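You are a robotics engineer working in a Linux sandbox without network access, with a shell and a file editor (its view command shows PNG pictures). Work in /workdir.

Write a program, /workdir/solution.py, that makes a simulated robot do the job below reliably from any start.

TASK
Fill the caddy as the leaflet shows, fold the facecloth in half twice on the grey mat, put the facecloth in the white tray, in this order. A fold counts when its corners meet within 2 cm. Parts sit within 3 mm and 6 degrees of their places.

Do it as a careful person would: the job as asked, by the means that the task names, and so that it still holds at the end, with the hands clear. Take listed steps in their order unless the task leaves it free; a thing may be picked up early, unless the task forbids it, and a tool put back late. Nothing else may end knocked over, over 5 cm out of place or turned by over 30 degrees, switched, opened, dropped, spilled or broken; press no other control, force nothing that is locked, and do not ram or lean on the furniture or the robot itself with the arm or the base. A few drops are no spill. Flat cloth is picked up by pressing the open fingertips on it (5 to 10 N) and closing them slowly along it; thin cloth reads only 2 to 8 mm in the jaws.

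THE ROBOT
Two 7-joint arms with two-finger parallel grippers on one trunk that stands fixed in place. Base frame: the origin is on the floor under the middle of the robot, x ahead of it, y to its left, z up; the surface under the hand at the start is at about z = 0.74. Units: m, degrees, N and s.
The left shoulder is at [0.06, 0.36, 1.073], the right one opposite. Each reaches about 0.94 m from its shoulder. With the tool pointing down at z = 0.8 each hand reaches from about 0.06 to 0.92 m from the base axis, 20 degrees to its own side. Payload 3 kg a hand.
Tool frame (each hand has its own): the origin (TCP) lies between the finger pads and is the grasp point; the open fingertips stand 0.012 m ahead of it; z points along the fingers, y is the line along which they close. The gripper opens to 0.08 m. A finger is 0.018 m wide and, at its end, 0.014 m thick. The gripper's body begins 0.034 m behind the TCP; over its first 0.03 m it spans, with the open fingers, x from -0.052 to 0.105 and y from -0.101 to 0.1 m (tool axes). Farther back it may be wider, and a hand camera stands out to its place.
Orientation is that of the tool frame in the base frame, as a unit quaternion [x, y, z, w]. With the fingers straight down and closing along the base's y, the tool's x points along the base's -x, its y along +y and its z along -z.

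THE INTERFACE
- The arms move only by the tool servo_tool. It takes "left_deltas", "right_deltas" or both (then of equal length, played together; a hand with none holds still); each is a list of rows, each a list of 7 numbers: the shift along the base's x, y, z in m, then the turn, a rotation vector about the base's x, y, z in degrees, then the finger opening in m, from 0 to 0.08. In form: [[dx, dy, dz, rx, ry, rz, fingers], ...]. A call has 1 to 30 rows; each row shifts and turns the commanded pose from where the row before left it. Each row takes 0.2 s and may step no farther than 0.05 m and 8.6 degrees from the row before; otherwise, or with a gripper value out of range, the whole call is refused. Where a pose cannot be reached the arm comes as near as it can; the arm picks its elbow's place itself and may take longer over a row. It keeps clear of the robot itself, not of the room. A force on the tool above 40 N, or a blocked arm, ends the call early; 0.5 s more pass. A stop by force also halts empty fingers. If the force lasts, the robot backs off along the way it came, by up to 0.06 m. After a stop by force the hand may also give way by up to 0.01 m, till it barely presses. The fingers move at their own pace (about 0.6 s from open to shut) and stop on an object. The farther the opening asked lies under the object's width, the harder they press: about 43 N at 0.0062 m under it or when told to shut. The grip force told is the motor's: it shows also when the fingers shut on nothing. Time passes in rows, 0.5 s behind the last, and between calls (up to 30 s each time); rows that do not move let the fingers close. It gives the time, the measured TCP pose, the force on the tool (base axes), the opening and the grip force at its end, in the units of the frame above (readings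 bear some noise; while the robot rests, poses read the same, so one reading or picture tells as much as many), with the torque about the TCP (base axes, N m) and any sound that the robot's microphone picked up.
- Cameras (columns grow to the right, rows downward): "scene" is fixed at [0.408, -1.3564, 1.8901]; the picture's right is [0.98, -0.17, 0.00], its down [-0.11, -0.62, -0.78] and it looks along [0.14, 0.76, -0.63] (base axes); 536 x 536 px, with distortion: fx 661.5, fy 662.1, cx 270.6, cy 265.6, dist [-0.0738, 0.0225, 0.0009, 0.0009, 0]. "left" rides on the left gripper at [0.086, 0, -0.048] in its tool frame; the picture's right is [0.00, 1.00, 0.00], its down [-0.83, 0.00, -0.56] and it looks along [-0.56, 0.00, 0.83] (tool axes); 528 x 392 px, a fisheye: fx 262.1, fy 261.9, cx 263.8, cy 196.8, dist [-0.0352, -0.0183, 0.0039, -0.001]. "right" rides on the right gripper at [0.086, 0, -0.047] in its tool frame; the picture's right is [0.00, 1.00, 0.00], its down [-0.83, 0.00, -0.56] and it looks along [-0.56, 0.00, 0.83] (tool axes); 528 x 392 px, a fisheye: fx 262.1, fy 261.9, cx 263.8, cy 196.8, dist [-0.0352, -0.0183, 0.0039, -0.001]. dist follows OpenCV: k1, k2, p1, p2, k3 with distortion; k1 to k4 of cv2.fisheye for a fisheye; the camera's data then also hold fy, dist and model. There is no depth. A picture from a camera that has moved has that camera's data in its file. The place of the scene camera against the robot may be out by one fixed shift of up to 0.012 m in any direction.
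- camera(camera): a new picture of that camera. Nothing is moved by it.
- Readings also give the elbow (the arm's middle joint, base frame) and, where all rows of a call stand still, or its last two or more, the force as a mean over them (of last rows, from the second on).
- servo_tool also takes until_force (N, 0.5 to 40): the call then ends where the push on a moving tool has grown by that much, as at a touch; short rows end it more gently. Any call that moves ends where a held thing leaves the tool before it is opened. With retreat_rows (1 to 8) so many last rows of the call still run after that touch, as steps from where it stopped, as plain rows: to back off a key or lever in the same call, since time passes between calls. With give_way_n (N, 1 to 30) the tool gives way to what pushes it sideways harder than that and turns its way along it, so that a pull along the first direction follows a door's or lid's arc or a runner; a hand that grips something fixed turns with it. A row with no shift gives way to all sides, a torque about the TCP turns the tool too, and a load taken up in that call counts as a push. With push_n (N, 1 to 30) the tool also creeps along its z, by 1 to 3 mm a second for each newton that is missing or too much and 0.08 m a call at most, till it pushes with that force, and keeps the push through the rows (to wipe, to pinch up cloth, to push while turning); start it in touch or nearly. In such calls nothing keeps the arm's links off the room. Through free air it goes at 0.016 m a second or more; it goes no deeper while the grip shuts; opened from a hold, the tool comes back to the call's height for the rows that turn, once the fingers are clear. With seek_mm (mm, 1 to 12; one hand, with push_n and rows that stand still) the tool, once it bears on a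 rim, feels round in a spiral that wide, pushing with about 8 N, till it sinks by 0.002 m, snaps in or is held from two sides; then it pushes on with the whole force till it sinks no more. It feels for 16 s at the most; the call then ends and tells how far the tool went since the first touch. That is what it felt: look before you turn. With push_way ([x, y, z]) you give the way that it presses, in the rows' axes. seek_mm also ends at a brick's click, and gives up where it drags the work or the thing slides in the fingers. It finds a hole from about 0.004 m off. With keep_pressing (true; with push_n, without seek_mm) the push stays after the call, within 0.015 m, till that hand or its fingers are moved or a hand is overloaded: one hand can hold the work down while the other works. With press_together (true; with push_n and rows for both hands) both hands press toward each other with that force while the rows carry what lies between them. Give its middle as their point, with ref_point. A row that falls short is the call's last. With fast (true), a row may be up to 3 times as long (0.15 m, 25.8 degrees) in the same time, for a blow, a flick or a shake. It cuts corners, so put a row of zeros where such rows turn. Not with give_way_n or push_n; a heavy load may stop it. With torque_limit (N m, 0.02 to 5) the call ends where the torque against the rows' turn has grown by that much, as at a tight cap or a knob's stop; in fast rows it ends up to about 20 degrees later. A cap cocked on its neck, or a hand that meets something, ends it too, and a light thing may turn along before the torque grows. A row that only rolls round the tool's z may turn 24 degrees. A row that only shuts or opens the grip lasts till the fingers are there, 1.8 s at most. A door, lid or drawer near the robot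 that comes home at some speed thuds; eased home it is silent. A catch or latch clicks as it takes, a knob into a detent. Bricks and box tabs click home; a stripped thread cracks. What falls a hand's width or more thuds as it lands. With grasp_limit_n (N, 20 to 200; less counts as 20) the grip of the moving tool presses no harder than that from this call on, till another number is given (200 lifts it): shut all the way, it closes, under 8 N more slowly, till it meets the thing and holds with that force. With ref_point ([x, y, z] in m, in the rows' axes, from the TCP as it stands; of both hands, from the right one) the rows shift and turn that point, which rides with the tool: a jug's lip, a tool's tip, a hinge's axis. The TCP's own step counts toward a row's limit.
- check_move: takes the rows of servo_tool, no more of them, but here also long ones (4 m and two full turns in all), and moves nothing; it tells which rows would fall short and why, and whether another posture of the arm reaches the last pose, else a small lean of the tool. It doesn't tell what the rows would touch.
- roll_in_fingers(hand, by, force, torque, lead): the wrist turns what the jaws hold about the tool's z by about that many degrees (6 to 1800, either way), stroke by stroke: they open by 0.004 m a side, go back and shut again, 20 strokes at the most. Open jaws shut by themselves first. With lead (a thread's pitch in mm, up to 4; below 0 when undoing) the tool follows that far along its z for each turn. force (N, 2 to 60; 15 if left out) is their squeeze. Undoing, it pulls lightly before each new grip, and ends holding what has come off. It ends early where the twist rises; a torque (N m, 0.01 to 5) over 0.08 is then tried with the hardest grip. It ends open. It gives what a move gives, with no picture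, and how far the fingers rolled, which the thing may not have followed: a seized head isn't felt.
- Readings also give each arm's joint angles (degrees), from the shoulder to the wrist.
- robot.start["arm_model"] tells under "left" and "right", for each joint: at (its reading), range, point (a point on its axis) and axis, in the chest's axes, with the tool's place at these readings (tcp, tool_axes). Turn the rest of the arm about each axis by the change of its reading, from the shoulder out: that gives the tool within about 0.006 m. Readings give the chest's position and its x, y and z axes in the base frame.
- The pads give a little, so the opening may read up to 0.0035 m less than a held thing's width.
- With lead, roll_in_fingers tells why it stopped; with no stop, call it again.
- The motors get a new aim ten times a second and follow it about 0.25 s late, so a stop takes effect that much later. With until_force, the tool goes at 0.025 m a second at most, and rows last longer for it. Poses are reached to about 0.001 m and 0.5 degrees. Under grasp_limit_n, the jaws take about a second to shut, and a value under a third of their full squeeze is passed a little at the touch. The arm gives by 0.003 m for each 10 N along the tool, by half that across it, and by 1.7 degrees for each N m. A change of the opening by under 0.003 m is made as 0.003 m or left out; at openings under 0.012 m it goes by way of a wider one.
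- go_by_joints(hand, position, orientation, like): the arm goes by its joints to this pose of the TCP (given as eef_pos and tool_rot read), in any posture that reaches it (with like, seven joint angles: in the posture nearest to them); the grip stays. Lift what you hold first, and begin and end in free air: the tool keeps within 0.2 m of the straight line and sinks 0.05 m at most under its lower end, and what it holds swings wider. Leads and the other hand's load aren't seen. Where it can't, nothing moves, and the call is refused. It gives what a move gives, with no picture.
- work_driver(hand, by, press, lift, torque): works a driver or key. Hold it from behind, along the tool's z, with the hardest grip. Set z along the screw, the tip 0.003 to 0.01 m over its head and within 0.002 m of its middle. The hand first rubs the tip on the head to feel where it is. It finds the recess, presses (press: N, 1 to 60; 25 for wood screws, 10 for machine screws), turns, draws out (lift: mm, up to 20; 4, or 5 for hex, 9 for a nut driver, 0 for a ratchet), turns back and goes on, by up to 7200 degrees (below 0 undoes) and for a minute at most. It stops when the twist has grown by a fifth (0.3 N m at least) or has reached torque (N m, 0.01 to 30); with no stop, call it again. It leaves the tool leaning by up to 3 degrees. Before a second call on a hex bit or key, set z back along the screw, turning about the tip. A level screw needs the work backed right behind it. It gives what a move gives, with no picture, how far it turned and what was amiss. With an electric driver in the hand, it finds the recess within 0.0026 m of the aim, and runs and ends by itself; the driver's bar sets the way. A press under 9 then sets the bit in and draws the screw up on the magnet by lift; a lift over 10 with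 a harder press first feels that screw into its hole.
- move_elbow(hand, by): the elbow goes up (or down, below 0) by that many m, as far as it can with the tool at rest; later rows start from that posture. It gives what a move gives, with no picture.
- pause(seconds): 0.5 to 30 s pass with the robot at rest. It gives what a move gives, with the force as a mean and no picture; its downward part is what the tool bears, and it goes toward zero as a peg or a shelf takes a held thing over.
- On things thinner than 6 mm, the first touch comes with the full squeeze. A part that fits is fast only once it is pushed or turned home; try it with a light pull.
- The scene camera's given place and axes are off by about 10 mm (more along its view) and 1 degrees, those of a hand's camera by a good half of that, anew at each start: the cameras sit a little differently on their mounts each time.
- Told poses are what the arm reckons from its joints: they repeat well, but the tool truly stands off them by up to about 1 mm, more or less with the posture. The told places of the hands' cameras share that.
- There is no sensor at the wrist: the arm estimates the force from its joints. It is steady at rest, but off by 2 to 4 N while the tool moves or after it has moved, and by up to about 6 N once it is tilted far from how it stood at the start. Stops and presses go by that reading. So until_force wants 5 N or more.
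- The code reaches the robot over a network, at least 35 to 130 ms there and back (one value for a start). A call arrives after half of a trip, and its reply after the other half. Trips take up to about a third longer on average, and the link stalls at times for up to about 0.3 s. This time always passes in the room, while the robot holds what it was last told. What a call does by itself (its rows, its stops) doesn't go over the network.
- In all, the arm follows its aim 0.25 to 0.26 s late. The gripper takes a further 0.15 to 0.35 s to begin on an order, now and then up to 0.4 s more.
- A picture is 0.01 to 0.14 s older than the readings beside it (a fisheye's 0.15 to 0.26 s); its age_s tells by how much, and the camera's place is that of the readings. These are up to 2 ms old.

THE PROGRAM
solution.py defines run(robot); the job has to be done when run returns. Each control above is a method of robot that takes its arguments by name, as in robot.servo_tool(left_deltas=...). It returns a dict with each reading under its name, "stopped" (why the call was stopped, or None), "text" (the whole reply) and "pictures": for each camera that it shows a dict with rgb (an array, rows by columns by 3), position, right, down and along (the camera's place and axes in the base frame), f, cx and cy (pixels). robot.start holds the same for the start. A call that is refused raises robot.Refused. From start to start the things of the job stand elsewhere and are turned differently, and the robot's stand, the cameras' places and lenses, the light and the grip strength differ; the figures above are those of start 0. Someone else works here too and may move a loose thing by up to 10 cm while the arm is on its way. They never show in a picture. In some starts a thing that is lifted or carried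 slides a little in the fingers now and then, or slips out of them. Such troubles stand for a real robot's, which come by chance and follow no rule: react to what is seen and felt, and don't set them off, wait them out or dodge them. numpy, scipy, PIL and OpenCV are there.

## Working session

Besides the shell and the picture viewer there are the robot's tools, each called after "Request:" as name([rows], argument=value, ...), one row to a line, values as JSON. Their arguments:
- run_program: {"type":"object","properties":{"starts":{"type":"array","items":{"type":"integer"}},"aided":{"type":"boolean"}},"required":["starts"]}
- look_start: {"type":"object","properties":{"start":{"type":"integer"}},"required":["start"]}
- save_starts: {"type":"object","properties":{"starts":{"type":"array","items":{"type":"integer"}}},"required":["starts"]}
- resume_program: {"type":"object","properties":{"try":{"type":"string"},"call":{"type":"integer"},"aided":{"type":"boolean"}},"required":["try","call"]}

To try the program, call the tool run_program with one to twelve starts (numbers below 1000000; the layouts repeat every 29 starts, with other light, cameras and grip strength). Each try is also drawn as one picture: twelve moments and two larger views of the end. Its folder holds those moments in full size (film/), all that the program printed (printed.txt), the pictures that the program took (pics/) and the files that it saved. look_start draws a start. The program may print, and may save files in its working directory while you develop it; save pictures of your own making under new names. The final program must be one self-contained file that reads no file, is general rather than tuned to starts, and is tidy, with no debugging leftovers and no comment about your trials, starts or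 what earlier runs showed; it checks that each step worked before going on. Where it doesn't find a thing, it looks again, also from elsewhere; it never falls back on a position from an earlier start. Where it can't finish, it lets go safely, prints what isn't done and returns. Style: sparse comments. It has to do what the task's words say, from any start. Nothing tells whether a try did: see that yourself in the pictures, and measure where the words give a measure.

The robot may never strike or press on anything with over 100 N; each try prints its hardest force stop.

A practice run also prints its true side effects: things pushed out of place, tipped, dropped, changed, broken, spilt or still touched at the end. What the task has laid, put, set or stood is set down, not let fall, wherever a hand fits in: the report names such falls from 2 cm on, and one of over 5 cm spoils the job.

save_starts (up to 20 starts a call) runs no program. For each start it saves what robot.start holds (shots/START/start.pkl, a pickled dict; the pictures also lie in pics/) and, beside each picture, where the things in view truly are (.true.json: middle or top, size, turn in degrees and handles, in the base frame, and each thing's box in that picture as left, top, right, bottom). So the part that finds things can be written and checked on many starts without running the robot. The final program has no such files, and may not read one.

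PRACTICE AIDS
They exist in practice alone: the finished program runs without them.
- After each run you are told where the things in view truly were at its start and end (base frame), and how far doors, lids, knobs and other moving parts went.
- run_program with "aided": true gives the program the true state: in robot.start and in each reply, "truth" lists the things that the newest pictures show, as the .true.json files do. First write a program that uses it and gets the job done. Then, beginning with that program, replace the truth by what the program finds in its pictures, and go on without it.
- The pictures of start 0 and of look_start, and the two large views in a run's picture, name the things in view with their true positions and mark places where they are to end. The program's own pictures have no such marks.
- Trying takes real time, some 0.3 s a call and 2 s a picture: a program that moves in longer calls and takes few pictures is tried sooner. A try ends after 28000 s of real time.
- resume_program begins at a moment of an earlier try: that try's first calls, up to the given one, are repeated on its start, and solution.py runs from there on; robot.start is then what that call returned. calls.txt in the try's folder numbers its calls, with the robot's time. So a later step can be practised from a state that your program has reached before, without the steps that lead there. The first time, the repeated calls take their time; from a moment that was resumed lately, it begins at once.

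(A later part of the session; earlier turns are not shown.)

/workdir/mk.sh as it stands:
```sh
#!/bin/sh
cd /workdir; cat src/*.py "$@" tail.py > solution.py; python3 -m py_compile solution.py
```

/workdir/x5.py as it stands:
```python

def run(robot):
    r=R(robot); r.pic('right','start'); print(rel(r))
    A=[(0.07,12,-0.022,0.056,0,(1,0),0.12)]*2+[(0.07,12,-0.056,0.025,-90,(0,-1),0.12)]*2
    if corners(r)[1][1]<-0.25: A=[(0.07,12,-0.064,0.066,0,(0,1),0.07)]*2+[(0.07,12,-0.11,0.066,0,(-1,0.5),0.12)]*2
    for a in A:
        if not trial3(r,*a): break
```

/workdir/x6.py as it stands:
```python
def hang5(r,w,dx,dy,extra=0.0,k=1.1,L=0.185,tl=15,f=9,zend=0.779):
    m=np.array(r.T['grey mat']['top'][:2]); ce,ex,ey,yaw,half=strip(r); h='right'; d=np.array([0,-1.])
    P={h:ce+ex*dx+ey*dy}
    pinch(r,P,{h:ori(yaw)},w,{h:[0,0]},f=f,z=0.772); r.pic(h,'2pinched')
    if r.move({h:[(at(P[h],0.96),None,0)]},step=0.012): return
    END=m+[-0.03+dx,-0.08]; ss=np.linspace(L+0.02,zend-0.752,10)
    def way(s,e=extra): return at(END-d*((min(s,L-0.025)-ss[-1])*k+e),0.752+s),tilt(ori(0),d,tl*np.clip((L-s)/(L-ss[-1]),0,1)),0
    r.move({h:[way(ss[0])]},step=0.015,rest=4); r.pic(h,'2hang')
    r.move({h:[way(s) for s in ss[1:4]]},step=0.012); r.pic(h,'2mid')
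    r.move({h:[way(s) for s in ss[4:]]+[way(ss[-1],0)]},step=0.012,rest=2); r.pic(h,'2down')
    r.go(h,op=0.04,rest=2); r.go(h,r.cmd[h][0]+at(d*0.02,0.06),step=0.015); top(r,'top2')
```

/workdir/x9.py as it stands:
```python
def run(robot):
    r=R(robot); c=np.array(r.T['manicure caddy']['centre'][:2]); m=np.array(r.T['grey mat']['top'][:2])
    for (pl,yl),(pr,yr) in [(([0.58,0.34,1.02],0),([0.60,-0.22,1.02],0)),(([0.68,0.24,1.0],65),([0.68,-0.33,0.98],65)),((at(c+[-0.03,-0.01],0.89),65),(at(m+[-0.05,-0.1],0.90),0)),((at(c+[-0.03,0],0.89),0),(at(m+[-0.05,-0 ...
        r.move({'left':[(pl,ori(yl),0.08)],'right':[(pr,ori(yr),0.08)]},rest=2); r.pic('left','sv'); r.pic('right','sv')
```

```bash
cd /workdir && cat xs.py r1.py r2.py last.sh mkx.py; ls runs | sed 's/_start.*//' | uniq -c | tail -22 | tr '\n' ' '
```

```text
def rel(tag, yaw=None, look=True, F=None):
    if look: F.arms.look('right')
    t=[t for t in _LOG[-1]['truth'] or [] if t['name']=='facecloth']
    if not t: trace('@@',tag,'unseen'); return
    t=t[0]; c=np.array(t['own_corners']); p,q=F.arms.pose('right'); R=spin(-(yaw_of('right',q) if yaw is None else yaw))
    m=np.round(R.apply(c-c[1])*1000).astype(int)
    trace('@@',tag,'c0',m[0].tolist(),'c2',m[2].tolist(),'c3',m[3].tolist(),'MAX',round(1000*max(np.linalg.norm((a-b)[:2]) for a in c for b in c)),'c1-tcp',np.round(R.apply(c[1]-p)*1000).astype(int).tolist(),'top',t['top_z'],t['lies_open'],'op',F.arms.opening('right'),'Fz',F.arms.state['right_contact_force'][2],'pic',len(_LOG)-1)

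def spine(F, patch, centre, yaw, floor):
    arms, left, bite = F.arms, patch.left, V['sb']
    edge = patch.ends['left'] + V['sx'] * patch.ahead
    openings = np.r_[np.arange(bite + 0.01, 0.02, -0.004), 0]
    sl = np.sin(np.radians(V['sl']))
    q = leaning(attitude(patch.yaw), left, V['sl'])
    def scooping(opening, rise=0.0):
        half = max(opening, 0.016) / 2
        return at(edge + left * (half + 0.012 * sl - bite), V['sz'] + 0.012 - sl * half + rise)
    F.hover({'right': (scooping(openings[0], 0.08), q)}, openings[0])
    arms.travel({'right': [(scooping(openings[0], 0.04), None, None)]})
    arms.go('right', scooping(openings[0]), step=0.006, rest=2)
    trace('down', arms.state['right_contact_force'])
    arms.move({'right': [(scooping(now), None, then) for now, then in zip(openings, np.r_[openings[1:], 0])]}, rest=3)
    arms.go('right', opening=0, rest=2)
    if V['peek']: rel('clamped', F=F)
    start = scooping(0)[:2]
    arms.travel({'right': [(at(start - left * 0.035, 0.83), None, None), (at(start - left * 0.1, 0.89), attitude(patch.yaw), None), (at(start - left * 0.1, 0.93), None, None)]}, step=0.012, rest=2)
    rel('hang', F=F)
    l2 = heading(yaw + 90); base = centre + V['sx'] * heading(yaw)
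    way = [(at(base + l2 * y, floor + z), leaning(attitude(yaw), l2, lean), None) for y, z, lean in V['way']]
    arms.travel({'right': [(at(way[0][0], 0.93), way[0][1], None)]}, step=0.02, rest=3)
    arms.travel({'right': way}, step=0.01, rest=2)
    if V['peek']: rel('laid', F=F)
    arms.go('right', opening=V['so'], rest=4)
    arms.shift('right', at(V['sout'] * l2, 0.05), step=0.01)
    F.centre = centre

V.update(sb=0.045, sx=0.0, sl=14, sz=0.753, so=0.04, sout=0.005, peek=True,
         way=[(-0.075, 0.15, 0), (-0.04, 0.125, 0), (0.0, 0.09, 3), (0.03, 0.05, 10), (0.042, 0.024, 14)])

def trials(F):
    b = F.bench; patch = F.outline(); rel('start', patch.yaw, False, F)
    for k, v in enumerate(TRIALS):
        V.update(v); trace('TRIAL', v)
        last = k == len(TRIALS) - 1
        yaw = wrap(b.tray.yaw + V.get('ty', 0), 90) if last else 0
        spine(F, patch, b.tray.p[:2] if last else b.mat.p[:2] + (-0.04, -0.07), yaw, 0.744 if last else 0.74)
        F.bench.view_from("right", at(F.centre - (0.01, 0), 0.93), 0); rel('end', yaw, False, F)
        if not last: patch = F.outline()


def corner(F, patch, centre, yaw, floor):
    arms, bite = F.arms, V['cb']
    out = heading(patch.yaw - 45); tip = patch.corners[2]
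    openings = np.r_[np.arange(bite + 0.008, 0.02, -0.004), 0]
    sl = np.sin(np.radians(V['sl']))
    q = leaning(attitude(patch.yaw + 45), out, V['sl'])
    def scooping(opening, rise=0.0):
        half = max(opening, 0.016) / 2
        return at(tip + out * (half + 0.012 * sl - bite), V['cz'] + 0.012 + sl * half + rise)
    F.hover({'right': (scooping(openings[0], 0.08), q)}, openings[0])
    arms.travel({'right': [(scooping(openings[0], 0.04), None, None)]})
    arms.go('right', scooping(openings[0]), step=0.006, rest=2)
    trace('@@ start down', arms.state['right_contact_force'])
    arms.move({'right': [(scooping(now), None, then) for now, then in zip(openings, np.r_[openings[1:], 0])]}, rest=3)
    arms.go('right', opening=0, rest=2)
    if V['peek']: rel('clamped', patch.yaw, F=F)
    start = scooping(0)[:2]; d = heading(yaw - 45); top = floor + V['cway'][0][1]
    way = [(at(centre + d * y, floor + z), leaning(attitude(yaw + 45), d, lean), None) for y, z, lean in V['cway']]
    arms.travel({'right': [(at(start - out * (top - 0.77) * 0.5, top), attitude(patch.yaw + 45), None)]}, step=0.012, rest=1)
    arms.travel({'right': way[:1]}, step=0.012, rest=1)
    rel('hang', yaw, F=F)
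    arms.travel({'right': way[1:]}, step=0.01, rest=2)
    if V['peek']: rel('laid', yaw, F=F)
    arms.go('right', opening=V['so'], rest=4)
    arms.shift('right', at(V['sout'] * d, 0.05), step=0.01)
    F.centre = centre

V.update(cb=0.06, cz=0.741, fn='spine')

def trials(F):
    b = F.bench; patch = F.outline(); rel('start', patch.yaw, False, F)
    for k, v in enumerate(TRIALS):
        V.update(v); trace('TRIAL', v)
        last = k == len(TRIALS) - 1
        yaw = wrap(b.tray.yaw, 90) + V.get('ty', 0) if last else V.get('my', 0)
        globals()[V['fn']](F, patch, b.tray.p[:2] if last else patch.middle + V.get('by', (0, 0)), yaw, 0.744 if last else 0.74)
        F.bench.view_from("right", at(F.centre - (0.01, 0), 0.93), 0); rel('end', yaw, False, F)
        if not last: patch = F.outline()


def tow(F, patch, centre, yaw, floor):
    arms, left, bite = F.arms, patch.left, V['sb']
    edge = patch.ends['left'] + V['sx'] * patch.ahead
    openings = np.r_[np.arange(bite + 0.01, 0.02, -0.004), 0]
    sl = np.sin(np.radians(V['sl'])); h = patch.yaw + 90; hy = V['hy']
    pose = lambda h, lean: leaning(attitude(h + hy), heading(h), lean)
    def scooping(opening, rise=0.0):
        half = max(opening, 0.016) / 2
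        return at(edge + left * (half + 0.012 * sl - bite), V['sz'] + 0.012 - sl * half + rise)
    F.hover({'right': (scooping(openings[0], 0.08), pose(h, V['sl']))}, openings[0])
    arms.travel({'right': [(scooping(openings[0], 0.04), None, None)]})
    arms.go('right', scooping(openings[0]), step=0.006, rest=2)
    arms.move({'right': [(scooping(now), None, then) for now, then in zip(openings, np.r_[openings[1:], 0])]}, rest=3)
    arms.go('right', opening=0, rest=2)
    if V['peek']: rel('clamped', patch.yaw, F=F)
    r = 0.042; c = scooping(0)[:2] - r * left; z = V['tz']; final = yaw + 90; d = heading(final)
    way = [(at(c + r * left, z), pose(h, V['tl']), None)]
    marks = []
    for k in range(200):
        along = (c - centre) @ d
        carrot = centre + d * min(along + 0.05, 0.05)
        want = wrap(bearing(carrot - c) - h)
        if abs(want) > 90 and h > 0: want = -90
        elif along > -0.004: break
        h += np.clip(want, -6, 6); c = c + 0.004 * heading(h) * (1 + (abs(want) < 6))
        way.append((at(c + r * heading(h), z), pose(h, V['tl']), None))
    n = len(way)
    for k in range(1, 5):
        p, q, _ = way[-k]; way[-k] = (at(p, floor + 0.024 + (z - floor - 0.024) * (k - 1) / 4), q, None)
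    way[-1] = (at(centre + d * V['te'], floor + 0.024), pose(final, V['sl']), None)
    cuts = [0, *([n // 3, n - 14] if n > 30 and V['peek'] else []), n]
    for a, b in zip(cuts, cuts[1:]):
        arms.travel({'right': way[a:b]}, step=0.012, rest=1)
        if V['peek']: rel('hang' if b < n else 'laid', yaw_of('right', way[b - 1][1]) - hy - 90, F=F)
    arms.go('right', opening=V['so'], rest=4)
    arms.shift('right', at(V['sout'] * d, 0.05), step=0.01)
    F.centre = centre

V.update(hy=90, tz=0.815)


def tow2(F, patch, centre, yaw, floor):
    arms, left, bite = F.arms, patch.left, V['sb']
    edge = patch.ends['left'] + V['sx'] * patch.ahead
    openings = np.r_[np.arange(bite + 0.01, 0.02, -0.004), 0]
    sl = np.sin(np.radians(V['sl'])); h = patch.yaw + 90; hy = V['hy']
    pose = lambda h, lean: leaning(attitude(h + hy), heading(h), lean)
    def scooping(opening, rise=0.0):
        half = max(opening, 0.016) / 2
        return at(edge + left * (half + 0.012 * sl - bite), V['sz'] + 0.012 - sl * half + rise)
    F.hover({'right': (scooping(openings[0], 0.08), pose(h, V['sl']))}, openings[0])
    arms.travel({'right': [(scooping(openings[0], 0.04), None, None)]})
    arms.go('right', scooping(openings[0]), step=0.006, rest=2)
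    arms.move({'right': [(scooping(now), None, then) for now, then in zip(openings, np.r_[openings[1:], 0])]}, rest=3)
    arms.go('right', opening=0, rest=2)
    if V['peek']: rel('clamped', patch.yaw, F=F)
    r = 0.042; c = scooping(0)[:2] - r * left; final = yaw + 90; d = heading(final); prof = np.array(V['prof'])
    way = [(at(c + r * left, prof[0, 1]), pose(h, prof[0, 2]), None)]
    for k in range(200):
        along = (c - centre) @ d
        want = wrap(bearing(centre + d * (along + 0.05) - c) - h)
        if abs(want) > 90 and h > 0: want = -90
        elif along + r > prof[0, 0]: break
        h += np.clip(want, -6, 6); c = c + 0.004 * heading(h) * (1 + (abs(want) < 6))
        way.append((at(c + r * heading(h), prof[0, 1]), pose(h, prof[0, 2]), None))
    arms.travel({'right': way}, step=0.012, rest=1)
    if V['peek']: rel('hang', h - 90, F=F)
    for a, z, lean in prof[1:]:
        arms.travel({'right': [(at(centre + d * a, z), pose(final, lean), None)]}, step=V['ts'])
        if V['peek']: rel('laid', yaw, F=F)
    arms.go('right', opening=V['so'], rest=4)
    arms.shift('right', at(V['sout'] * d, 0.05), step=0.01)
    F.centre = centre

V.update(fn='tow2', ty=-180, ts=0.008)


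def hang(F, patch, centre, yaw, floor):
    arms, left, bite = F.arms, patch.left, V['sb']
    edge = patch.ends['left'] + V['sx'] * patch.ahead
    openings = np.r_[np.arange(bite + 0.01, 0.02, -0.004), 0]
    sl = np.sin(np.radians(V['sl'])); h = patch.yaw + 90; hy = V['hy']
    pose = lambda h, lean: leaning(attitude(h + hy), heading(h), lean)
    def scooping(opening, rise=0.0):
        half = max(opening, 0.016) / 2
        return at(edge + left * (half + 0.012 * sl - bite), V['sz'] + 0.012 - sl * half + rise)
    F.hover({'right': (scooping(openings[0], 0.08), pose(h, V['sl']))}, openings[0])
    arms.travel({'right': [(scooping(openings[0], 0.04), None, None)]})
    arms.go('right', scooping(openings[0]), step=0.006, rest=2)
    arms.move({'right': [(scooping(now), None, then) for now, then in zip(openings, np.r_[openings[1:], 0])]}, rest=3)
    arms.go('right', opening=0, rest=2)
    final = yaw + 90; d = heading(final); prof = np.array(V['prof']); s = scooping(0)[:2]
    arms.travel({'right': [(at(s - left * 0.02, 0.815), pose(h, -10), None), (at(s - left * 0.07, 0.86), None, None), (at(s - left * 0.08, prof[0, 1]), pose(h, prof[0, 2]), None)]}, step=0.012, rest=1)
    arms.travel({'right': [(at(centre + d * prof[0, 0], prof[0, 1]), pose(final, prof[0, 2]), None)]}, step=0.015, rest=3)
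    if V['peek']: rel('hang', yaw, F=F)
    arms.travel({'right': [(at(centre + d * a, z + floor - 0.744), pose(final, lean), None) for a, z, lean in prof[1:]]}, step=V['ts'])
    arms.go('right', opening=V['so'], rest=4)
    arms.shift('right', at(V['sout'] * d, 0.05), step=0.01)
    F.centre = centre


def stroke(F, yaw, floor, back, side, z, by, opening=0.0, hy=0):
    """yaw: frame in which the open corner is at +x,-y"""
    arms = F.arms
    t=[t for t in _LOG[-1]['truth'] if t['name']=='facecloth'][0]; c0=np.array(t['own_corners'][0])[:2]
    a, l = heading(yaw), heading(yaw + 90)
    p = c0 + back * l - side * a
    F.hover({'right': (at(p, floor + 0.07), attitude(wrap(yaw + hy, 180)))}, opening)
    arms.go('right', at(p, floor + 0.012 + z), step=0.006, rest=2)
    f = arms.state['right_contact_force']
    arms.shift('right', at(by[0] * a + by[1] * l, 0), step=0.003, rest=1)
    trace('@@ laid F', f, arms.state['right_contact_force'])
    arms.shift('right', 0.05 * UP, step=0.012)
    F.bench.view_from("right", at(F.centre - (0.01, 0), 0.93), 0); rel('end', yaw, False, F)

def strokes(F):
    patch = F.outline(); rel('start', patch.yaw, False, F)
    for v in TRIALS: stroke(F, patch.yaw, 0.74, **v)


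def lead(F, patch, centre, yaw, floor):
    arms, out, bite = F.arms, -patch.left, V['eb']
    edge = patch.ends['right'] + V['sx'] * patch.ahead
    h = patch.yaw - 90; pose = lambda h, lean: leaning(attitude(h + 90), heading(h), lean)
    if V['mode'] == 'scoop':
        openings = np.r_[np.arange(bite + 0.01, 0.02, -0.004), 0]; sl = np.sin(np.radians(V['el']))
        def scooping(opening, rise=0.0):
            half = max(opening, 0.016) / 2
            return at(edge + out * (half + 0.012 * sl - bite), V['ez'] + 0.012 + sl * half + rise)
        F.hover({'right': (scooping(openings[0], 0.08), pose(h, V['el']))}, openings[0])
        arms.travel({'right': [(scooping(openings[0], 0.04), None, None)]})
        arms.go('right', scooping(openings[0]), step=0.006, rest=2)
        arms.move({'right': [(scooping(now), None, then) for now, then in zip(openings, np.r_[openings[1:], 0])]}, rest=3)
        arms.go('right', opening=0, rest=2); start = scooping(0)[:2]
    else:
        start = edge - out * bite
        F.hover({'right': (at(start, 0.85), pose(h, 0))}, V['w']); F.pinch({'right': at(start, 0.776)}, 12)
    rel('clamped', patch.yaw, F=F); trace('@@ start F', arms.state['right_contact_force'])
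    final = yaw - 90; d = heading(final); prof = np.array(V['prof']); side = V['sx'] * heading(yaw)
    arms.travel({'right': [(at(start, prof[0, 1]), pose(h, prof[0, 2]), None)]}, step=0.01)
    for a, z, lean in prof:
        arms.travel({'right': [(at(centre + side + d * a, z), pose(final, lean), None)]}, step=V['ts'])
        if V['peek']: rel('laid', yaw, F=F)
    if V['mode'] == 'scoop':
        arms.go('right', opening=V['so'], rest=4)
        arms.shift('right', at(V['sout'] * d, 0.04), step=0.01)
    else: F.unpinch(['right'], V['w'])
    F.centre = centre

V.update(eb=0.05, el=17, ez=0.738, mode='scoop', w=0.06)
import sys
from mkx import mkr
r,s=map(int,sys.argv[1].split(':'))
mkr(r,s,'outline',int(sys.argv[3]) if len(sys.argv)>3 else 2,'\nTRIALS=%s\nbody=trials\n'%sys.argv[2],['xs.py'])
import sys
from mkx import mkr
r,s=map(int,sys.argv[1].split(':'))
mkr(r,s,'outline',int(sys.argv[4]) if len(sys.argv)>4 else 2,'\nTRIALS=%s\nbody=%s\n'%(sys.argv[3],sys.argv[2]),['xs.py'])
#!/bin/sh
for d in $(ls -d runs/${1:-$(ls runs | tail -1 | cut -c1-3)}_*); do echo $d; grep "@@ \(${2:-start\|end\|laid\|hang\|clamped}\)\|Error\|Trouble\|TROUBLE\| short " $d/out.txt | cut -d' ' -f3- | tr -d '[],' | sed 's/ Fz.*//' | cut -c1-130; done
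# usage: mk(plan, full) ; plan: {layout: dict of V overrides}
from tab import truth as truth0
import os
def mk(plan, full=False, base={}, extra=''):
    tab={tuple(truth0(s%29)['tray']['top'][:2]):v for s,v in plan.items()}
    src='''

def truth_cloth(tag):
    t=[t for t in _LOG[-1]['truth'] or [] if t['name']=='facecloth']
    if not t: return
    t=t[0]; c=np.array(t['own_corners'])[:,:2]
    trace('##',tag,np.round(c*1000).astype(int).tolist(),'top',t['top_z'],t['lies_open'])
TAB=%r
_run0=run
def run(robot):
    V.update(%r)
    t=[t for t in robot.start.get('truth') or [] if t['name']=='tray']
    v=min(TAB.items(),key=lambda kv:np.hypot(*np.subtract(kv[0],t[0]['top'][:2])))[1] if t and TAB else {}
    V.update(v); trace('VAR',str(v).replace(' ','').replace("'",''))
    if not %r: Filler.fill=lambda s: None
    _run0(robot)
'''%(tab,base,full)+extra
    open('xc.py','w').write(src); os.system('./mk.sh xc.py')
C=dict(grip=(0,-0.006),drag=(0,1),L=0.07); F=dict(grip=(0.042,-0.018),drag=(1,0),L=0.12); N=dict(grip=(-0.04,-0.004),drag=(-1,0.6),L=0.12)

def mkr(r,s,tag,nth,body,files=()):
    """resume harness: state at the nth picture with that tag"""
    from dev import load,rdir
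    L=load(rdir(r,s)); l=[x for x in L if x['tag']==tag][nth]
    eye={h:(e[0].tolist(),e[1].tolist()) for h,e in l['eye'].items()}; th={n:(p.tolist(),q.tolist()) for n,(p,q) in l['things'].items()}
    cl=[t for t in l['truth'] if t['name']=='facecloth'][0]['centre'][:2]
    src='''

def truth_cloth(tag):
    t=[t for t in _LOG[-1]['truth'] or [] if t['name']=='facecloth']
    if not t: return
    t=t[0]; c=np.array(t['own_corners'])[:,:2]
    trace('##',tag,np.round(c*1000).astype(int).tolist(),'top',t['top_z'],t['lies_open'])
def run(robot):
    b=Bench(Arms(robot))
    for h,(e,t) in %r.items(): b.arms.eyes[h].error=np.array(e); b.arms.eyes[h].table=np.array(t)
    for n,(p,q) in %r.items(): b.things[n].p=np.array(p); b.things[n].q=Rot.from_quat(q); b.found.add(n)
    F=Folder(b); F.centre=np.array(%r); F.folds=1
    body(F)
'''%(eye,th,cl)+body
    open('xc.py','w').write(src); os.system('./mk.sh '+' '.join(files)+' xc.py'); print('resume at',l['n'])
      3 061       6 062       6 063       9 064       1 065       1 066      10 067       1 068       1 069       1 070       1 071       1 072       1 073       1 074      11 075       1 076       1 077      10 078       1 079       1 080      10 081      10 082 
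```

```bash
cd /workdir && for r in 073 074 076 077 079 080; do ./last.sh $r 'start\|end\|clamped\|hang' | cut -c1-110; grep -h TRIAL runs/${r}_*/out.txt | cut -c1-200; done | head -120
```

```text
runs/073_start103
start c0 -3 8 22 c2 11 -4 5 c3 2 -10 13 MAX 19 c1-tcp 73 -66 -187 top 0.781 0.28 op 0.08
clamped c0 -2 10 22 c2 11 -3 5 c3 2 -9 13 MAX 19 c1-tcp 55 -106 -23 top 0.78 0.25 op 0.014
hang c0 -5 7 18 c2 11 -1 5 c3 4 -9 12 MAX 18 c1-tcp 71 -80 -69 top 0.826 0.21 op 0.012
end c0 0 17 22 c2 10 -1 5 c3 3 -9 12 MAX 26 c1-tcp 55 -68 -184 top 0.781 0.28 op 0.08
122.8 TRIAL {'prof': [(-0.14, 0.815, 14), (-0.08, 0.85, 14), (-0.01, 0.85, 14), (0.03, 0.79, 14), (0.045, 0.768, 14)]}
runs/074_start103
start c0 -3 8 22 c2 11 -4 5 c3 2 -10 13 MAX 19 c1-tcp 73 -66 -187 top 0.781 0.28 op 0.08
hang c0 -3 -49 28 c2 7 -13 1 c3 -2 -36 -3 MAX 49 c1-tcp 64 25 -124 top 0.915 0.11 op 0.013
end c0 1 3 22 c2 9 -8 5 c3 -5 -32 3 MAX 36 c1-tcp 73 -47 -187 top 0.778 0.28 op 0.08
hang c0 11 -46 30 c2 16 -9 1 c3 -10 -41 -15 MAX 47 c1-tcp 54 19 -125 top 0.915 0.13 op 0.012
end c0 4 -13 21 c2 16 -12 3 c3 -15 -49 0 MAX 51 c1-tcp 69 -45 -188 top 0.775 0.29 op 0.08
hang c0 11 -31 27 c2 9 -9 -9 c3 -19 -55 -13 MAX 58 c1-tcp 48 11 -128 top 0.91 0.12 op 0.011
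end c0 3 -19 20 c2 11 -28 0 c3 -33 -56 0 MAX 66 c1-tcp 44 -36 -183 top 0.783 0.3 op 0.08
122.8 TRIAL {'fn': 'hang', 'by': (0, 0.02), 'prof': [(-0.07, 0.9, -10), (-0.06, 0.865, -10), (-0.02, 0.835, -10), (0.02, 0.8, -10), (0.045, 0.77, -10)]}
166.3 TRIAL {'by': (0, -0.02)}
205.8 TRIAL {}
runs/076_start119
start c0 3 0 21 c2 10 -2 5 c3 3 -14 12 MAX 14 c1-tcp 73 -62 -186 top 0.78 0.27 op 0.08
clamped c0 4 3 24 c2 10 -2 5 c3 3 -13 12 MAX 16 c1-tcp 57 -98 -21 top 0.789 0.24 op 0.011
hang c0 4 1 21 c2 10 0 5 c3 6 -12 11 MAX 13 c1-tcp 68 -59 -71 top 0.831 0.19 op 0.011
end c0 11 22 22 c2 13 15 2 c3 11 6 9 MAX 25 c1-tcp 50 -74 -181 top 0.783 0.26 op 0.08
126.3 TRIAL {'prof': [(-0.12, 0.815, -12), (-0.06, 0.815, -12), (0.0, 0.815, -12), (0.03, 0.78, -12), (0.04, 0.77, -12)]}
runs/077_start132
start c0 10 23 27 c2 16 -4 1 c3 13 2 9 MAX 28 c1-tcp 69 -137 -187 top 0.781 0.29 op 0.08
end c0 11 20 26 c2 16 -5 1 c3 14 1 9 MAX 25 c1-tcp 55 -76 -187 top 0.781 0.3 op 0.08
end c0 12 19 23 c2 17 -5 1 c3 14 1 9 MAX 25 c1-tcp 53 -86 -187 top 0.78 0.3 op 0.08
end c0 12 18 23 c2 16 -6 1 c3 15 1 9 MAX 24 c1-tcp 44 -88 -188 top 0.781 0.3 op 0.08
end c0 12 18 23 c2 16 -6 1 c3 14 1 10 MAX 24 c1-tcp 45 -74 -187 top 0.782 0.29 op 0.08
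end c0 12 17 23 c2 16 -6 1 c3 14 0 9 MAX 23 c1-tcp 44 -94 -187 top 0.781 0.3 op 0.08
runs/079_start119
start c0 3 0 21 c2 10 -2 5 c3 3 -14 12 MAX 14 c1-tcp 73 -62 -186 top 0.78 0.27 op 0.08
right  -0.7 -22.4   9.9 0.927 stopped in row 4 (right hand): the force on the tool passed its limit at 40 N (t
clamped c0 4 25 46 c2 4 -2 9 c3 -4 -10 19 MAX 36 c1-tcp 39 -20 -18 top 0.791 0.26 op 0.013
start F 1.0 1.2 5.2
end c0 97 -162 16 c2 87 -166 3 c3 90 -176 7 MAX 197 c1-tcp -25 101 -186 top 0.807 0.31 op 0.08
126.3 TRIAL {'fn': 'lead', 'ty': 0, 'sx': 0.015, 'so': 0.05, 'sout': 0.015, 'prof': [(-0.12, 0.84, 0), (-0.03, 0.84, 0), (0.02, 0.785, 5), (0.035, 0.77, 14)]}
runs/080_start119
start c0 3 0 21 c2 10 -2 5 c3 3 -14 12 MAX 14 c1-tcp 73 -62 -186 top 0.78 0.27 op 0.08
clamped c0 -6 -2 27 c2 12 0 9 c3 2 -12 13 MAX 18 c1-tcp 44 -25 -22 top 0.778 0.23 op 0.014
start F 0.8 -0.9 11.5
end c0 4 -9 15 c2 8 -4 5 c3 -2 -25 3 MAX 25 c1-tcp 75 -42 -184 top 0.784 0.26 op 0.08
126.3 TRIAL {'fn': 'lead', 'mode': 'omega', 'eb': 0.052, 'ty': 0, 'sx': 0.015, 'prof': [(-0.12, 0.84, 0), (-0.03, 0.84, 0), (0.01, 0.79, 0), (0.025, 0.775, 0)]}
```

```bash
cd /workdir && cat t35.py; grep -v "call\b" runs/082_start208/out.txt | tail -12 | cut -c1-220; grep "pic" runs/082_start208/out.txt | tail -9; ls runs/082_start208 runs/082_start208/film
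```

```text
from dev import *
ims=[];lab=[]
for a in sys.argv[2:]:
    r,s,tag=a.split(':'); L=load(rdir(r,int(s)))
    l=L[int(tag)] if tag.lstrip('-').isdigit() else [x for x in L if x['tag']==tag][0]
    ims.append(np.ascontiguousarray(l['pic']['rgb'][::-1,::-1,::-1][40:,90:440])); lab.append(a[:9])
mont(ims,min(4,len(ims)),'v/m.png',float(sys.argv[1]),lab)
131.4 %% over 1 [[26, 13, -4], [22, -31, -29], [35, -33, -24], [29, -14, 16]] 7.8 8.8 2.0 18
143.1 outline 2 [[536.3, 15.6], [538.9, -133.5], [679.1, -136.1], [692.6, 14.3]] [148.3 149.9] -1.431
143.1 ## 2 [[673, -119], [666, -119], [680, -121], [676, -134]] top 0.78 0.28
152.8 near 2 [[0.0, 0.0], [0.0, 0.0], [-3.3, -0.2], [-6.2, 1.4]]
160.6 %% clamp 2 [[34, -94, 1], [26, -97, -21], [40, -99, -17], [37, -111, -11]] 12.9 21.1 2.4 22
160.6 holds [0.0129]
160.6 way 48 [(8, 12), (22, 12), (22, 12)]
172.5 tray [ 1.6 -4.2  0. ] 0.856
172.5 %% entry 2 [[61, -50, -54], [55, -58, -73], [67, -51, -69], [70, -65, -64]] 11.8 20.4 -0.7 23
178.8 %% laid 2 [[57, -70, -5], [45, -100, -24], [63, -76, -26], [63, -90, -18]] 11.8 20.5 3.8 24
188.7 outline 2 [[657.1, -293.2], [734.1, -419.7], [870.2, -336.8], [793.2, -210.3]] [159.4 148.1] 31.329 IN [-5.9  5.8] 22.234
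188.7 ## 2 [[675, -309], [677, -277], [667, -305], [663, -292]] top 0.783 0.27
131.4   pic 18 call 57 peek 
143.1   pic 19 call 62 outline 
146.0   pic 20 call 64 into_tray 
152.8   pic 21 call 66 look_again 
160.6   pic 22 call 71 peek 
172.5   pic 23 call 74 into_tray 
178.8   pic 24 call 76 peek 
185.8   pic 25 call 80 is_in_tray 
188.7   pic 26 call 82 is_in_tray 
runs/082_start208:
calls.txt
film
film.png
log.pkl
out.txt
pics
printed.txt
solution.py

runs/082_start208/film:
00_0s.png
01_13s.png
02_29s.png
03_42s.png
04_62s.png
05_81s.png
06_99s.png
07_114s.png
08_131s.png
09_153s.png
10_179s.png
11_191s.png
```

```bash
cd /workdir && python3 t35.py 0.9 082:208:19 082:208:22 082:208:23 082:208:24 082:208:25 082:208:26 082:222:-3 082:222:-2
```

```text
(no output)
```

View /workdir/v/m.png

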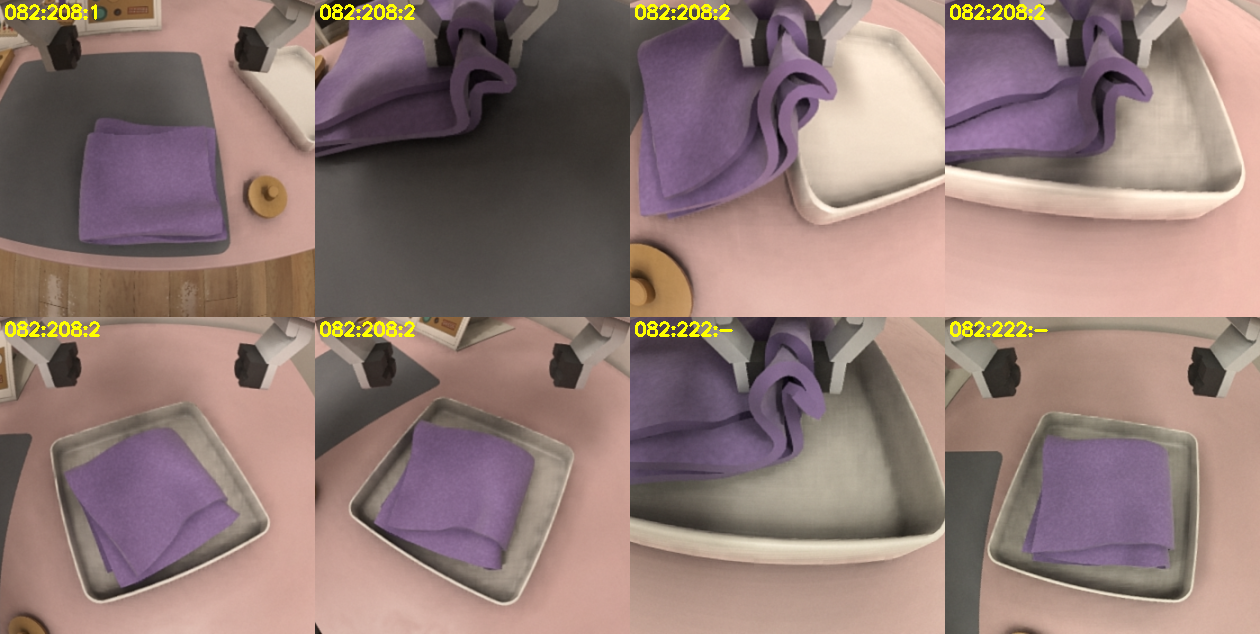

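```bash
cd /workdir && ls -la x*.py src_old1 src_old2 | cut -c24-; grep -n '"""' src_old1/60_cloth.py src_old2/60_cloth.py; for d in $(ls -d runs/0[0-5]*_* | awk -F_ '!s[$1]++'); do echo -n "$(basename $d): "; grep -A1 "def second_fold\|def fold2\|def fold_two" $d/solution.py | tail -1 | cut -c1-150; echo; done | grep -v '^$' | awk -F: '$2!=p{print; p=$2}'
```

```text
t   390 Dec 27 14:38 x1.py
t  6825 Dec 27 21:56 x10.py
t  3361 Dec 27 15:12 x2.py
t  1594 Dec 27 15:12 x3.py
t  2455 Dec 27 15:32 x4.py
t   326 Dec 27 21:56 x5.py
t   843 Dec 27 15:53 x6.py
t  6193 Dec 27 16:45 x7.py
t  9134 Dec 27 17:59 x8.py
t   581 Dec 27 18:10 x9.py
t  6122 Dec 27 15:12 xb2.py
t  2165 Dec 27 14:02 xbase.py
t  1389 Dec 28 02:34 xc.py
t  3724 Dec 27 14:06 xcloth.py
t   589 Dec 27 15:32 xkey.py
t  1140 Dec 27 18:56 xo.py
t 13724 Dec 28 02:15 xs.py
t  1150 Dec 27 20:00 xs0.py



nt  4096 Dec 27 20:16 .
nt  4096 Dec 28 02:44 ..
nt  5952 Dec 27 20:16 10_shapes.py
nt 10695 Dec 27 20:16 20_vision.py
nt  5701 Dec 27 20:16 25_search.py
nt  4450 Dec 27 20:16 30_arms.py
nt  4963 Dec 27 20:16 40_plan.py
nt  7554 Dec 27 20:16 45_bench.py
nt 12615 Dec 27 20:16 50_caddy.py
nt   170 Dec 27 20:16 90_run.py



nt  4096 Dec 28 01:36 .
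nt  4096 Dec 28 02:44 ..
nt  6019 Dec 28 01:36 10_shapes.py
nt 10733 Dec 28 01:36 20_vision.py
nt  5701 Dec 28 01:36 25_search.py
nt  5480 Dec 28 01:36 30_arms.py
nt  5592 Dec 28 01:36 40_plan.py
nt 10011 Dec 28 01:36 45_bench.py
nt 13277 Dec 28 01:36 50_caddy.py
nt  3295 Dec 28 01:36 55_outline.py
nt 14650 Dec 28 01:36 60_cloth.py
nt   151 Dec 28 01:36 90_run.py
src_old2/60_cloth.py:13:    """Folds the facecloth and lays it in the tray."""
src_old2/60_cloth.py:20:        """Look down on the cloth, from more sides if need be, and tell from its size how often it is folded."""
src_old2/60_cloth.py:38:        """The outline as the hands see it from close by; raises if the cloth has been moved."""
src_old2/60_cloth.py:52:        """Set the open fingertips on the cloth."""
src_old2/60_cloth.py:58:        """Press on the cloth and gather it between the fingers."""
src_old2/60_cloth.py:65:        """Spread the gathered cloth flat again and lift the hands off it."""
src_old2/60_cloth.py:77:        """Whether the sides of the flat cloth are too near other things, or too far off, for both hands."""
src_old2/60_cloth.py:87:        """Press the fingertips on the flat cloth and draw it along."""
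src_old2/60_cloth.py:94:        """Give the flat cloth room, or draw a ruck out of one of its sides; gives whether there was any need."""
src_old2/60_cloth.py:109:        """Lift the cloth by the middles of its sides, so that it hangs in two, and lay it down toward the robot."""
src_old2/60_cloth.py:142:        """Pin the left end with one finger, push its edge up with the other, and turn it over onto the right end."""
src_old2/60_cloth.py:184:        """Poses that set the hanging cloth's lower end in the tray and draw the rest out flat from there."""
src_old2/60_cloth.py:205:        """Gather all layers near their open edge, carry them over and lay them out in the tray."""
src_old2/60_cloth.py:232:        """Lay down what the hands still hold, in the tray or on the mat."""
003_start0: 
014_start20:     c=corners(r); m=np.array(r.T['grey mat']['top'][:2]); ce=np.array(r.T['facecloth']['centre'][:2])
015_start0:     ce,ex,ey,yaw,half=strip(r); h='right'; G=ce+ex*dx+ey*(half-ins-w/2)
017_start0:     m=np.array(r.T['grey mat']['top'][:2]); ce,ex,ey,yaw,half=strip(r); h='right'
019_start0:     ce,ex,ey,yaw,half=strip(r); h='right'; G=ce+ex*dx+ey*(half-ins-w/2)
040_start31: 
052_start0:     ce,ex,ey,yaw,half=strip(r); h='right'; G=ce+ex*dx+ey*(half-ins-w/2)grep: src_old1/60_cloth.py: No such file or directory
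```

```bash
cd /workdir && grep -n "^def " xcloth.py x1.py x2.py x3.py x4.py x5.py x6.py x7.py x8.py x9.py x10.py | cut -c1-170; sed -n 1,200p x10.py | cut -c1-220 | head -60
```

```text
xcloth.py:1:def go2(r,P,Q=None,op=None,step=0.02,rest=0,**k):
xcloth.py:19:def pinch(r,h,p,q,w,f=7,n=8):
xcloth.py:24:def corners(r):
xcloth.py:26:def unit(v): return v/np.linalg.norm(v)
xcloth.py:28:def quad(r):
xcloth.py:33:def fold1(r,short=0.021):
xcloth.py:50:def gaps(r,tag):
xcloth.py:52:def pinch2(r,h,p,q,w,f=7,n=8,shift=(0,0)):
x1.py:1:def run(robot):
x2.py:1:def tilt(q,d,a):
x2.py:3:def lay(r,END,Q,d,L,tl,zend,k=1.15,tag='',extra=0.0):
x2.py:12:def fold1m(r,w=0.055,ins=0.018,tl=15,bias={'left':0.003,'right':0.006}):
x2.py:20:def strip(r):
x2.py:25:def fold2m(r,w,dx,dy,extra,tl=15,f=9):
x2.py:32:def fold2e(r,w,dx,short,ins=0.008,H=0.10):
x2.py:40:def carry(r,turn,w=0.078):
x3.py:1:def fold2u(r,h,w,dx,ins,f,k=1.1,Hh=0.135):
x3.py:19:def run(robot):
x4.py:1:def amax(z,floor=0.762):
x4.py:3:def lay3(r,END,Q,d,L,pre,zend,k=1.15,tag='',fin=15):
x4.py:14:def fold1p(r,pre,bias=(0.003,0.006),w=0.055,ins=0.018):
x4.py:22:def hang2(r,w,dx,dy,pre,f=9):
x4.py:28:def flip2(r,w,dx,ins,past,sweep=0.08,zs=0.778,H=0.10,zend=0.778):
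x5.py:2:def run(robot):
x6.py:1:def hang5(r,w,dx,dy,extra=0.0,k=1.1,L=0.185,tl=15,f=9,zend=0.779):
x7.py:1:def land(r,END,Q,d,Lh,tl,zend,drag=0.09,k=1.05,tag='',hang=False):
x7.py:9:def edge(r,END,Q,Lh,tl,zend,tag=''):
x7.py:14:def release(r,hs,d,op=0.04):
x7.py:17:def grab1(r,w,bl,br,ins=0.018):
x7.py:24:def grab2(r,w,dx,dy,f=9):
x7.py:28:def f1(r,sy=-0.02,bias=(0.003,0.006),w=0.055):
x7.py:31:def flipv(r,w,dx,beta,ins=0.014,short=0.008,zend=0.783,H=0.10,alpha=0):
x7.py:39:def scoop(r,a,s,press,dx=0.01,out=0.006,a2=None,tag='2'):
x7.py:50:def flip5(r,sc,short=0.02,tl=20,zend=0.778,H=0.10,op=0.035):
x7.py:57:def flip6(r,sc,short=0.02,tl=20,zend=0.778,H=0.10,op=0.035,ddx=0.004):
x7.py:68:def pat(r,pts,f=12,tag='top2p'):
x7.py:74:def carry(r,w=0.07,f=10,off=(0,0),turn=0):
x8.py:1:def rot2(v,a): a=np.radians(a); return np.array([v[0]*np.cos(a)-v[1]*np.sin(a),v[0]*np.sin(a)+v[1]*np.cos(a)])
x8.py:2:def scoop4(r,E,o,s,a,zin,out=0.006,yaw=None,tag='3',h='right',zout=None):
x8.py:12:def carry2(r,kind,s,a,zin,yaw=None,turn=0,k=1.15,op=0.045,tl=0,dz=0.008):
x8.py:26:def square(r,ys,z=0.744,xs=(-0.015,),tag='top2s'):
x8.py:34:def scoop5(r,E,o,s,D,bmax,out=0.02,press=0.004,yaw=None,tag='3',h='right'):
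x8.py:45:def probe(r,kind,s,D,bmax,**k):
x8.py:50:def unscoop(r,d,yaw,a0,a1,ztip,w,h='right'):
x8.py:60:def flip7(r,sc,short,pin,tl=20,zend=0.778,H=0.10,op=0.035,ddx=0.004):
x8.py:69:def carry3(r,fy,s,pin,turn=0,k=1.15):
x8.py:82:def rollc(r,z,dy,x0,v,yaw=-90,op=0.0):
x8.py:87:def side(r,tag):
x8.py:89:def relay(r,dy,v,H=0.08,s=0.034):
x8.py:102:def side2(r,tag):
x8.py:104:def iron(r,dy,x0,v,f):
x8.py:110:def band(r,dy,v,lap=0.005,z=0.7425):
x9.py:1:def run(robot):
x10.py:2:def watch(r,p,yaw=-90):
x10.py:4:def scoopc(r,E,o,s,D,bmax,out,press,yaw,h='right',see=None):
x10.py:15:def carry4(r,s,D,bmax,out,press,dx=0.0,k=1.1,see='scene',dz=0.004,turn=0):
x10.py:27:def rel(r):
x10.py:29:def omega(r,P,yaw,w,f,n=10,h='right'):
x10.py:34:def unomega(r,w,f,h='right'):
x10.py:38:def trial(r,w,f,dx,dy,yaw,extra=0.004):
x10.py:42:def pairs(r):
x10.py:44:def shove(r,by,z=0.0075,dx=-0.035,op=0.03):
x10.py:50:def shovex(r,to,z=0.0065,dy=0.035,op=0.03):
x10.py:56:def iron2(r,dy,x0,v,f,op=0):
x10.py:62:def trial2(r,w,f,dx,dy,yaw,extra=0.004,fr=10,n=10):
x10.py:68:def cframe(r):
x10.py:70:def trial3(r,w,f,px,py,yaw,d,L,extra=0.004,fr=10,k=1.1):

def watch(r,p,yaw=-90):
    r.move({'left':[(at(r.cmd['left'][0],0.95),None,None),(at(p,0.95),ori(yaw),0.08),(p,None,None)]},rest=1)
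def scoopc(r,E,o,s,D,bmax,out,press,yaw,h='right',see=None):
    w=min(s+out,0.08)
    def way(op,dz):
        g=max(op,0.016); b=min(np.arcsin(min(D/(g+0.014),1)),np.radians(bmax)); sn,cs=np.sin(b),np.cos(b)
        return at(E+o*(-s+g/2*cs+0.012*sn),0.7405+D-g/2*sn+0.012*cs+dz),tilt(ori(yaw),o,np.degrees(b)),op
    r.move({h:[way(w,0.09),way(w,0.035)]}); r.move({h:[way(w,-press)]},step=0.006,rest=2)
    if see: r.pic(h,'3touch'); r.pic(see,'3touch')
    r.cmd[h]=way(w,-press)[:2]; ops=list(np.arange(w-0.004,0.019,-0.004))+[0]
    r.move({h:[(None,None,ops[0])]+[(*way(g,-press)[:2],n) for g,n in zip(ops,ops[1:]+[0])]},rest=3); r.go(h,op=0); r.sync(h)
    if see: r.pic(h,'3pinched'); r.pic(see,'3pinched')
    return way,w
def carry4(r,s,D,bmax,out,press,dx=0.0,k=1.1,see='scene',dz=0.004,turn=0):
    h='right'; c=corners(r); ce=np.array(r.T['facecloth']['centre'][:2]); t=r.T['white tray']; tc=np.array(t['centre'][:2]); o=np.array([0,1.])
    print('VAR',s,D,bmax,out,press,dx,k,dz)
    E=np.array([c[1][0]-0.066+dx,c[1][1]+0.153]); ce=np.array([c[1][0]-0.064,c[1][1]+0.072])
    way,w=scoopc(r,E,o,s,D,bmax,out,press,0,see=see); G=r.cmd[h][0].copy(); L=0.153-s; a=bmax; show(r,'pinched')
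    if r.move({h:[(at(G[:2]-o*L*u*0.9,G[2]+L*u),tilt(ori(0),o,a*(1-u)),0) for u in (.25,.5,.75,1)]+[(at(G[:2]-o*L*0.9,G[2]+L+0.06),None,0)]},step=0.014,rest=2): return
    r.pic(h,'3hang'); r.pic(see,'3hang'); ty=(t['yaw']+45)%90-45+turn
    END=tc+rot2(G[:2]-ce,ty); d=rot2(o,ty); Q=ori(ty); ze=G[2]+press+0.004+dz
    if r.move({h:[(at(END-d*L*k,ze+L+0.05),Q,0)]},step=0.02,rest=3): return
    if r.move({h:[(at(END-d*L*k*u,ze+L*u),tilt(Q,d,a*(1-u)),0) for u in (1,.75,.5,.25,0)]},step=0.012,rest=2): return
    r.pic(h,'3down'); r.pic(see,'3down'); show(r,'down'); r.go(h,op=0.05,rest=3); r.go(h,r.cmd[h][0]+at(d*0.01,0.07),step=0.012)
    r.go(h,at(tc-[0.06,0],0.93),ori(0),op=0.08,rest=2); r.pic(h,'top3'); show(r,'top3')
def rel(r):
    c=corners(r); return f"{np.round((c-c[1])*1000).astype(int)[[0,2,3]].tolist()} max {round(1000*max(np.linalg.norm(a-b) for a in c for b in c))} c1 {np.round(c[1]*1000).astype(int).tolist()} top {r.T['facecloth']['top
def omega(r,P,yaw,w,f,n=10,h='right'):
    r.move({h:[(at(P,0.83),ori(yaw),w),(at(P,0.795),None,None)]},quiet=True); r.move({h:[(at(P,0.776),None,None)]},step=0.008,quiet=True)
    r.move({h:[(None,None,w)]*6},push_n=f,push_way=[0,0,-1],quiet=True); z0=r.cmd[h][0][2]
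    r.move({h:[(None,None,max(0,w*(1-i/n))) for i in range(1,n+1)]+[(None,None,0)]*3},push_n=f,push_way=[0,0,-1],quiet=True)
    r.go(h,op=0,rest=2,quiet=True); return z0,r.cmd[h][0][2],r.st[h+'_opening']
def unomega(r,w,f,h='right'):
    r.move({h:[(None,None,0)]*4},push_n=f,push_way=[0,0,-1],quiet=True)
    r.move({h:[(None,None,o) for o in np.linspace(0.025,w,9)]+[(None,None,w)]*3},push_n=f,push_way=[0,0,-1],quiet=True)
    r.go(h,at(r.cmd[h][0],0.83),step=0.015,quiet=True)
def trial(r,w,f,dx,dy,yaw,extra=0.004):
    c=corners(r); P=c[1]+[-0.064+dx,0.072+dy]
    z0,z1,op=omega(r,P,yaw,w,f); unomega(r,min(w+extra,0.08),f); r.pic('right','t')
    print('TRIAL',(w,f,dx,dy,yaw),round(z0,4),round(z1,4),'op',op,rel(r))
def pairs(r):
    c=corners(r); return f"L{np.round((c[3]-c[0])*1000).astype(int).tolist()} R{np.round((c[2]-c[1])*1000).astype(int).tolist()} c0 {np.round(c[0]*1000).astype(int).tolist()} c1 {np.round(c[1]*1000).astype(int).tolist()}
def shove(r,by,z=0.0075,dx=-0.035,op=0.03):
    h='right'; c=corners(r); P=np.array([c[0][0]+dx,c[0][1]-0.004+0.0025+0.009])
    r.move({h:[(at(P+[0,0.012],0.80),ori(-90),op)]},quiet=True); r.move({h:[(at(P+[0,0.012],0.7525+z),None,None)]},step=0.012,rest=1,quiet=True)
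    r.move({h:[(at(P-[0,by],0.7525+z),None,None)]},step=0.004,rest=2,quiet=True); r.pic(h,'shoved'); a=pairs(r)
    r.move({h:[(at(P-[0,by-0.006],0.7525+z),None,None),(at(P-[0,by-0.006],0.80),None,None)]},step=0.012,rest=2,quiet=True); r.pic(h,'after')
    print('SHOVE',by,z,dx,op,a,'->',pairs(r))
def shovex(r,to,z=0.0065,dy=0.035,op=0.03):
    h='right'; c=corners(r); P=np.array([c[1][0]+0.0025+0.009+to,c[1][1]+dy]); S=np.array([c[2][0]+0.02,P[1]])
    r.move({h:[(at(S,0.80),ori(0),op)]},quiet=True); r.move({h:[(at(S,0.7525+z),None,None)]},step=0.012,rest=1,quiet=True)
    r.move({h:[(at(P,0.7525+z),None,None)]},step=0.004,rest=2,quiet=True); r.pic(h,'shoved'); a=pairs(r)
    r.move({h:[(at(P+[0.006,0],0.7525+z),None,None),(at(P+[0.006,0],0.80),None,None)]},step=0.012,rest=2,quiet=True); r.pic(h,'after')
    print('SHOVEX',to,z,dy,op,a,'->',pairs(r),r.T['facecloth']['top_z'])
def iron2(r,dy,x0,v,f,op=0):
    h='right'; c=corners(r); P=c[1]+[x0,dy]
    r.move({h:[(at(P,0.79),ori(0),op)]},step=0.03,quiet=True); r.move({h:[(at(P,0.766),None,None)]},step=0.008,rest=1,quiet=True)
    r.move({h:[(None,None,None)]*6},push_n=f,push_way=[0,0,-1],quiet=True); z=r.cmd[h][0][2]
    r.move({h:[(r.cmd[h][0]+at(v,0),None,None)]},step=0.004,rest=1,push_n=f,push_way=[0,0,-1],quiet=True); r.pic(h,'ironed'); a=pairs(r)
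```

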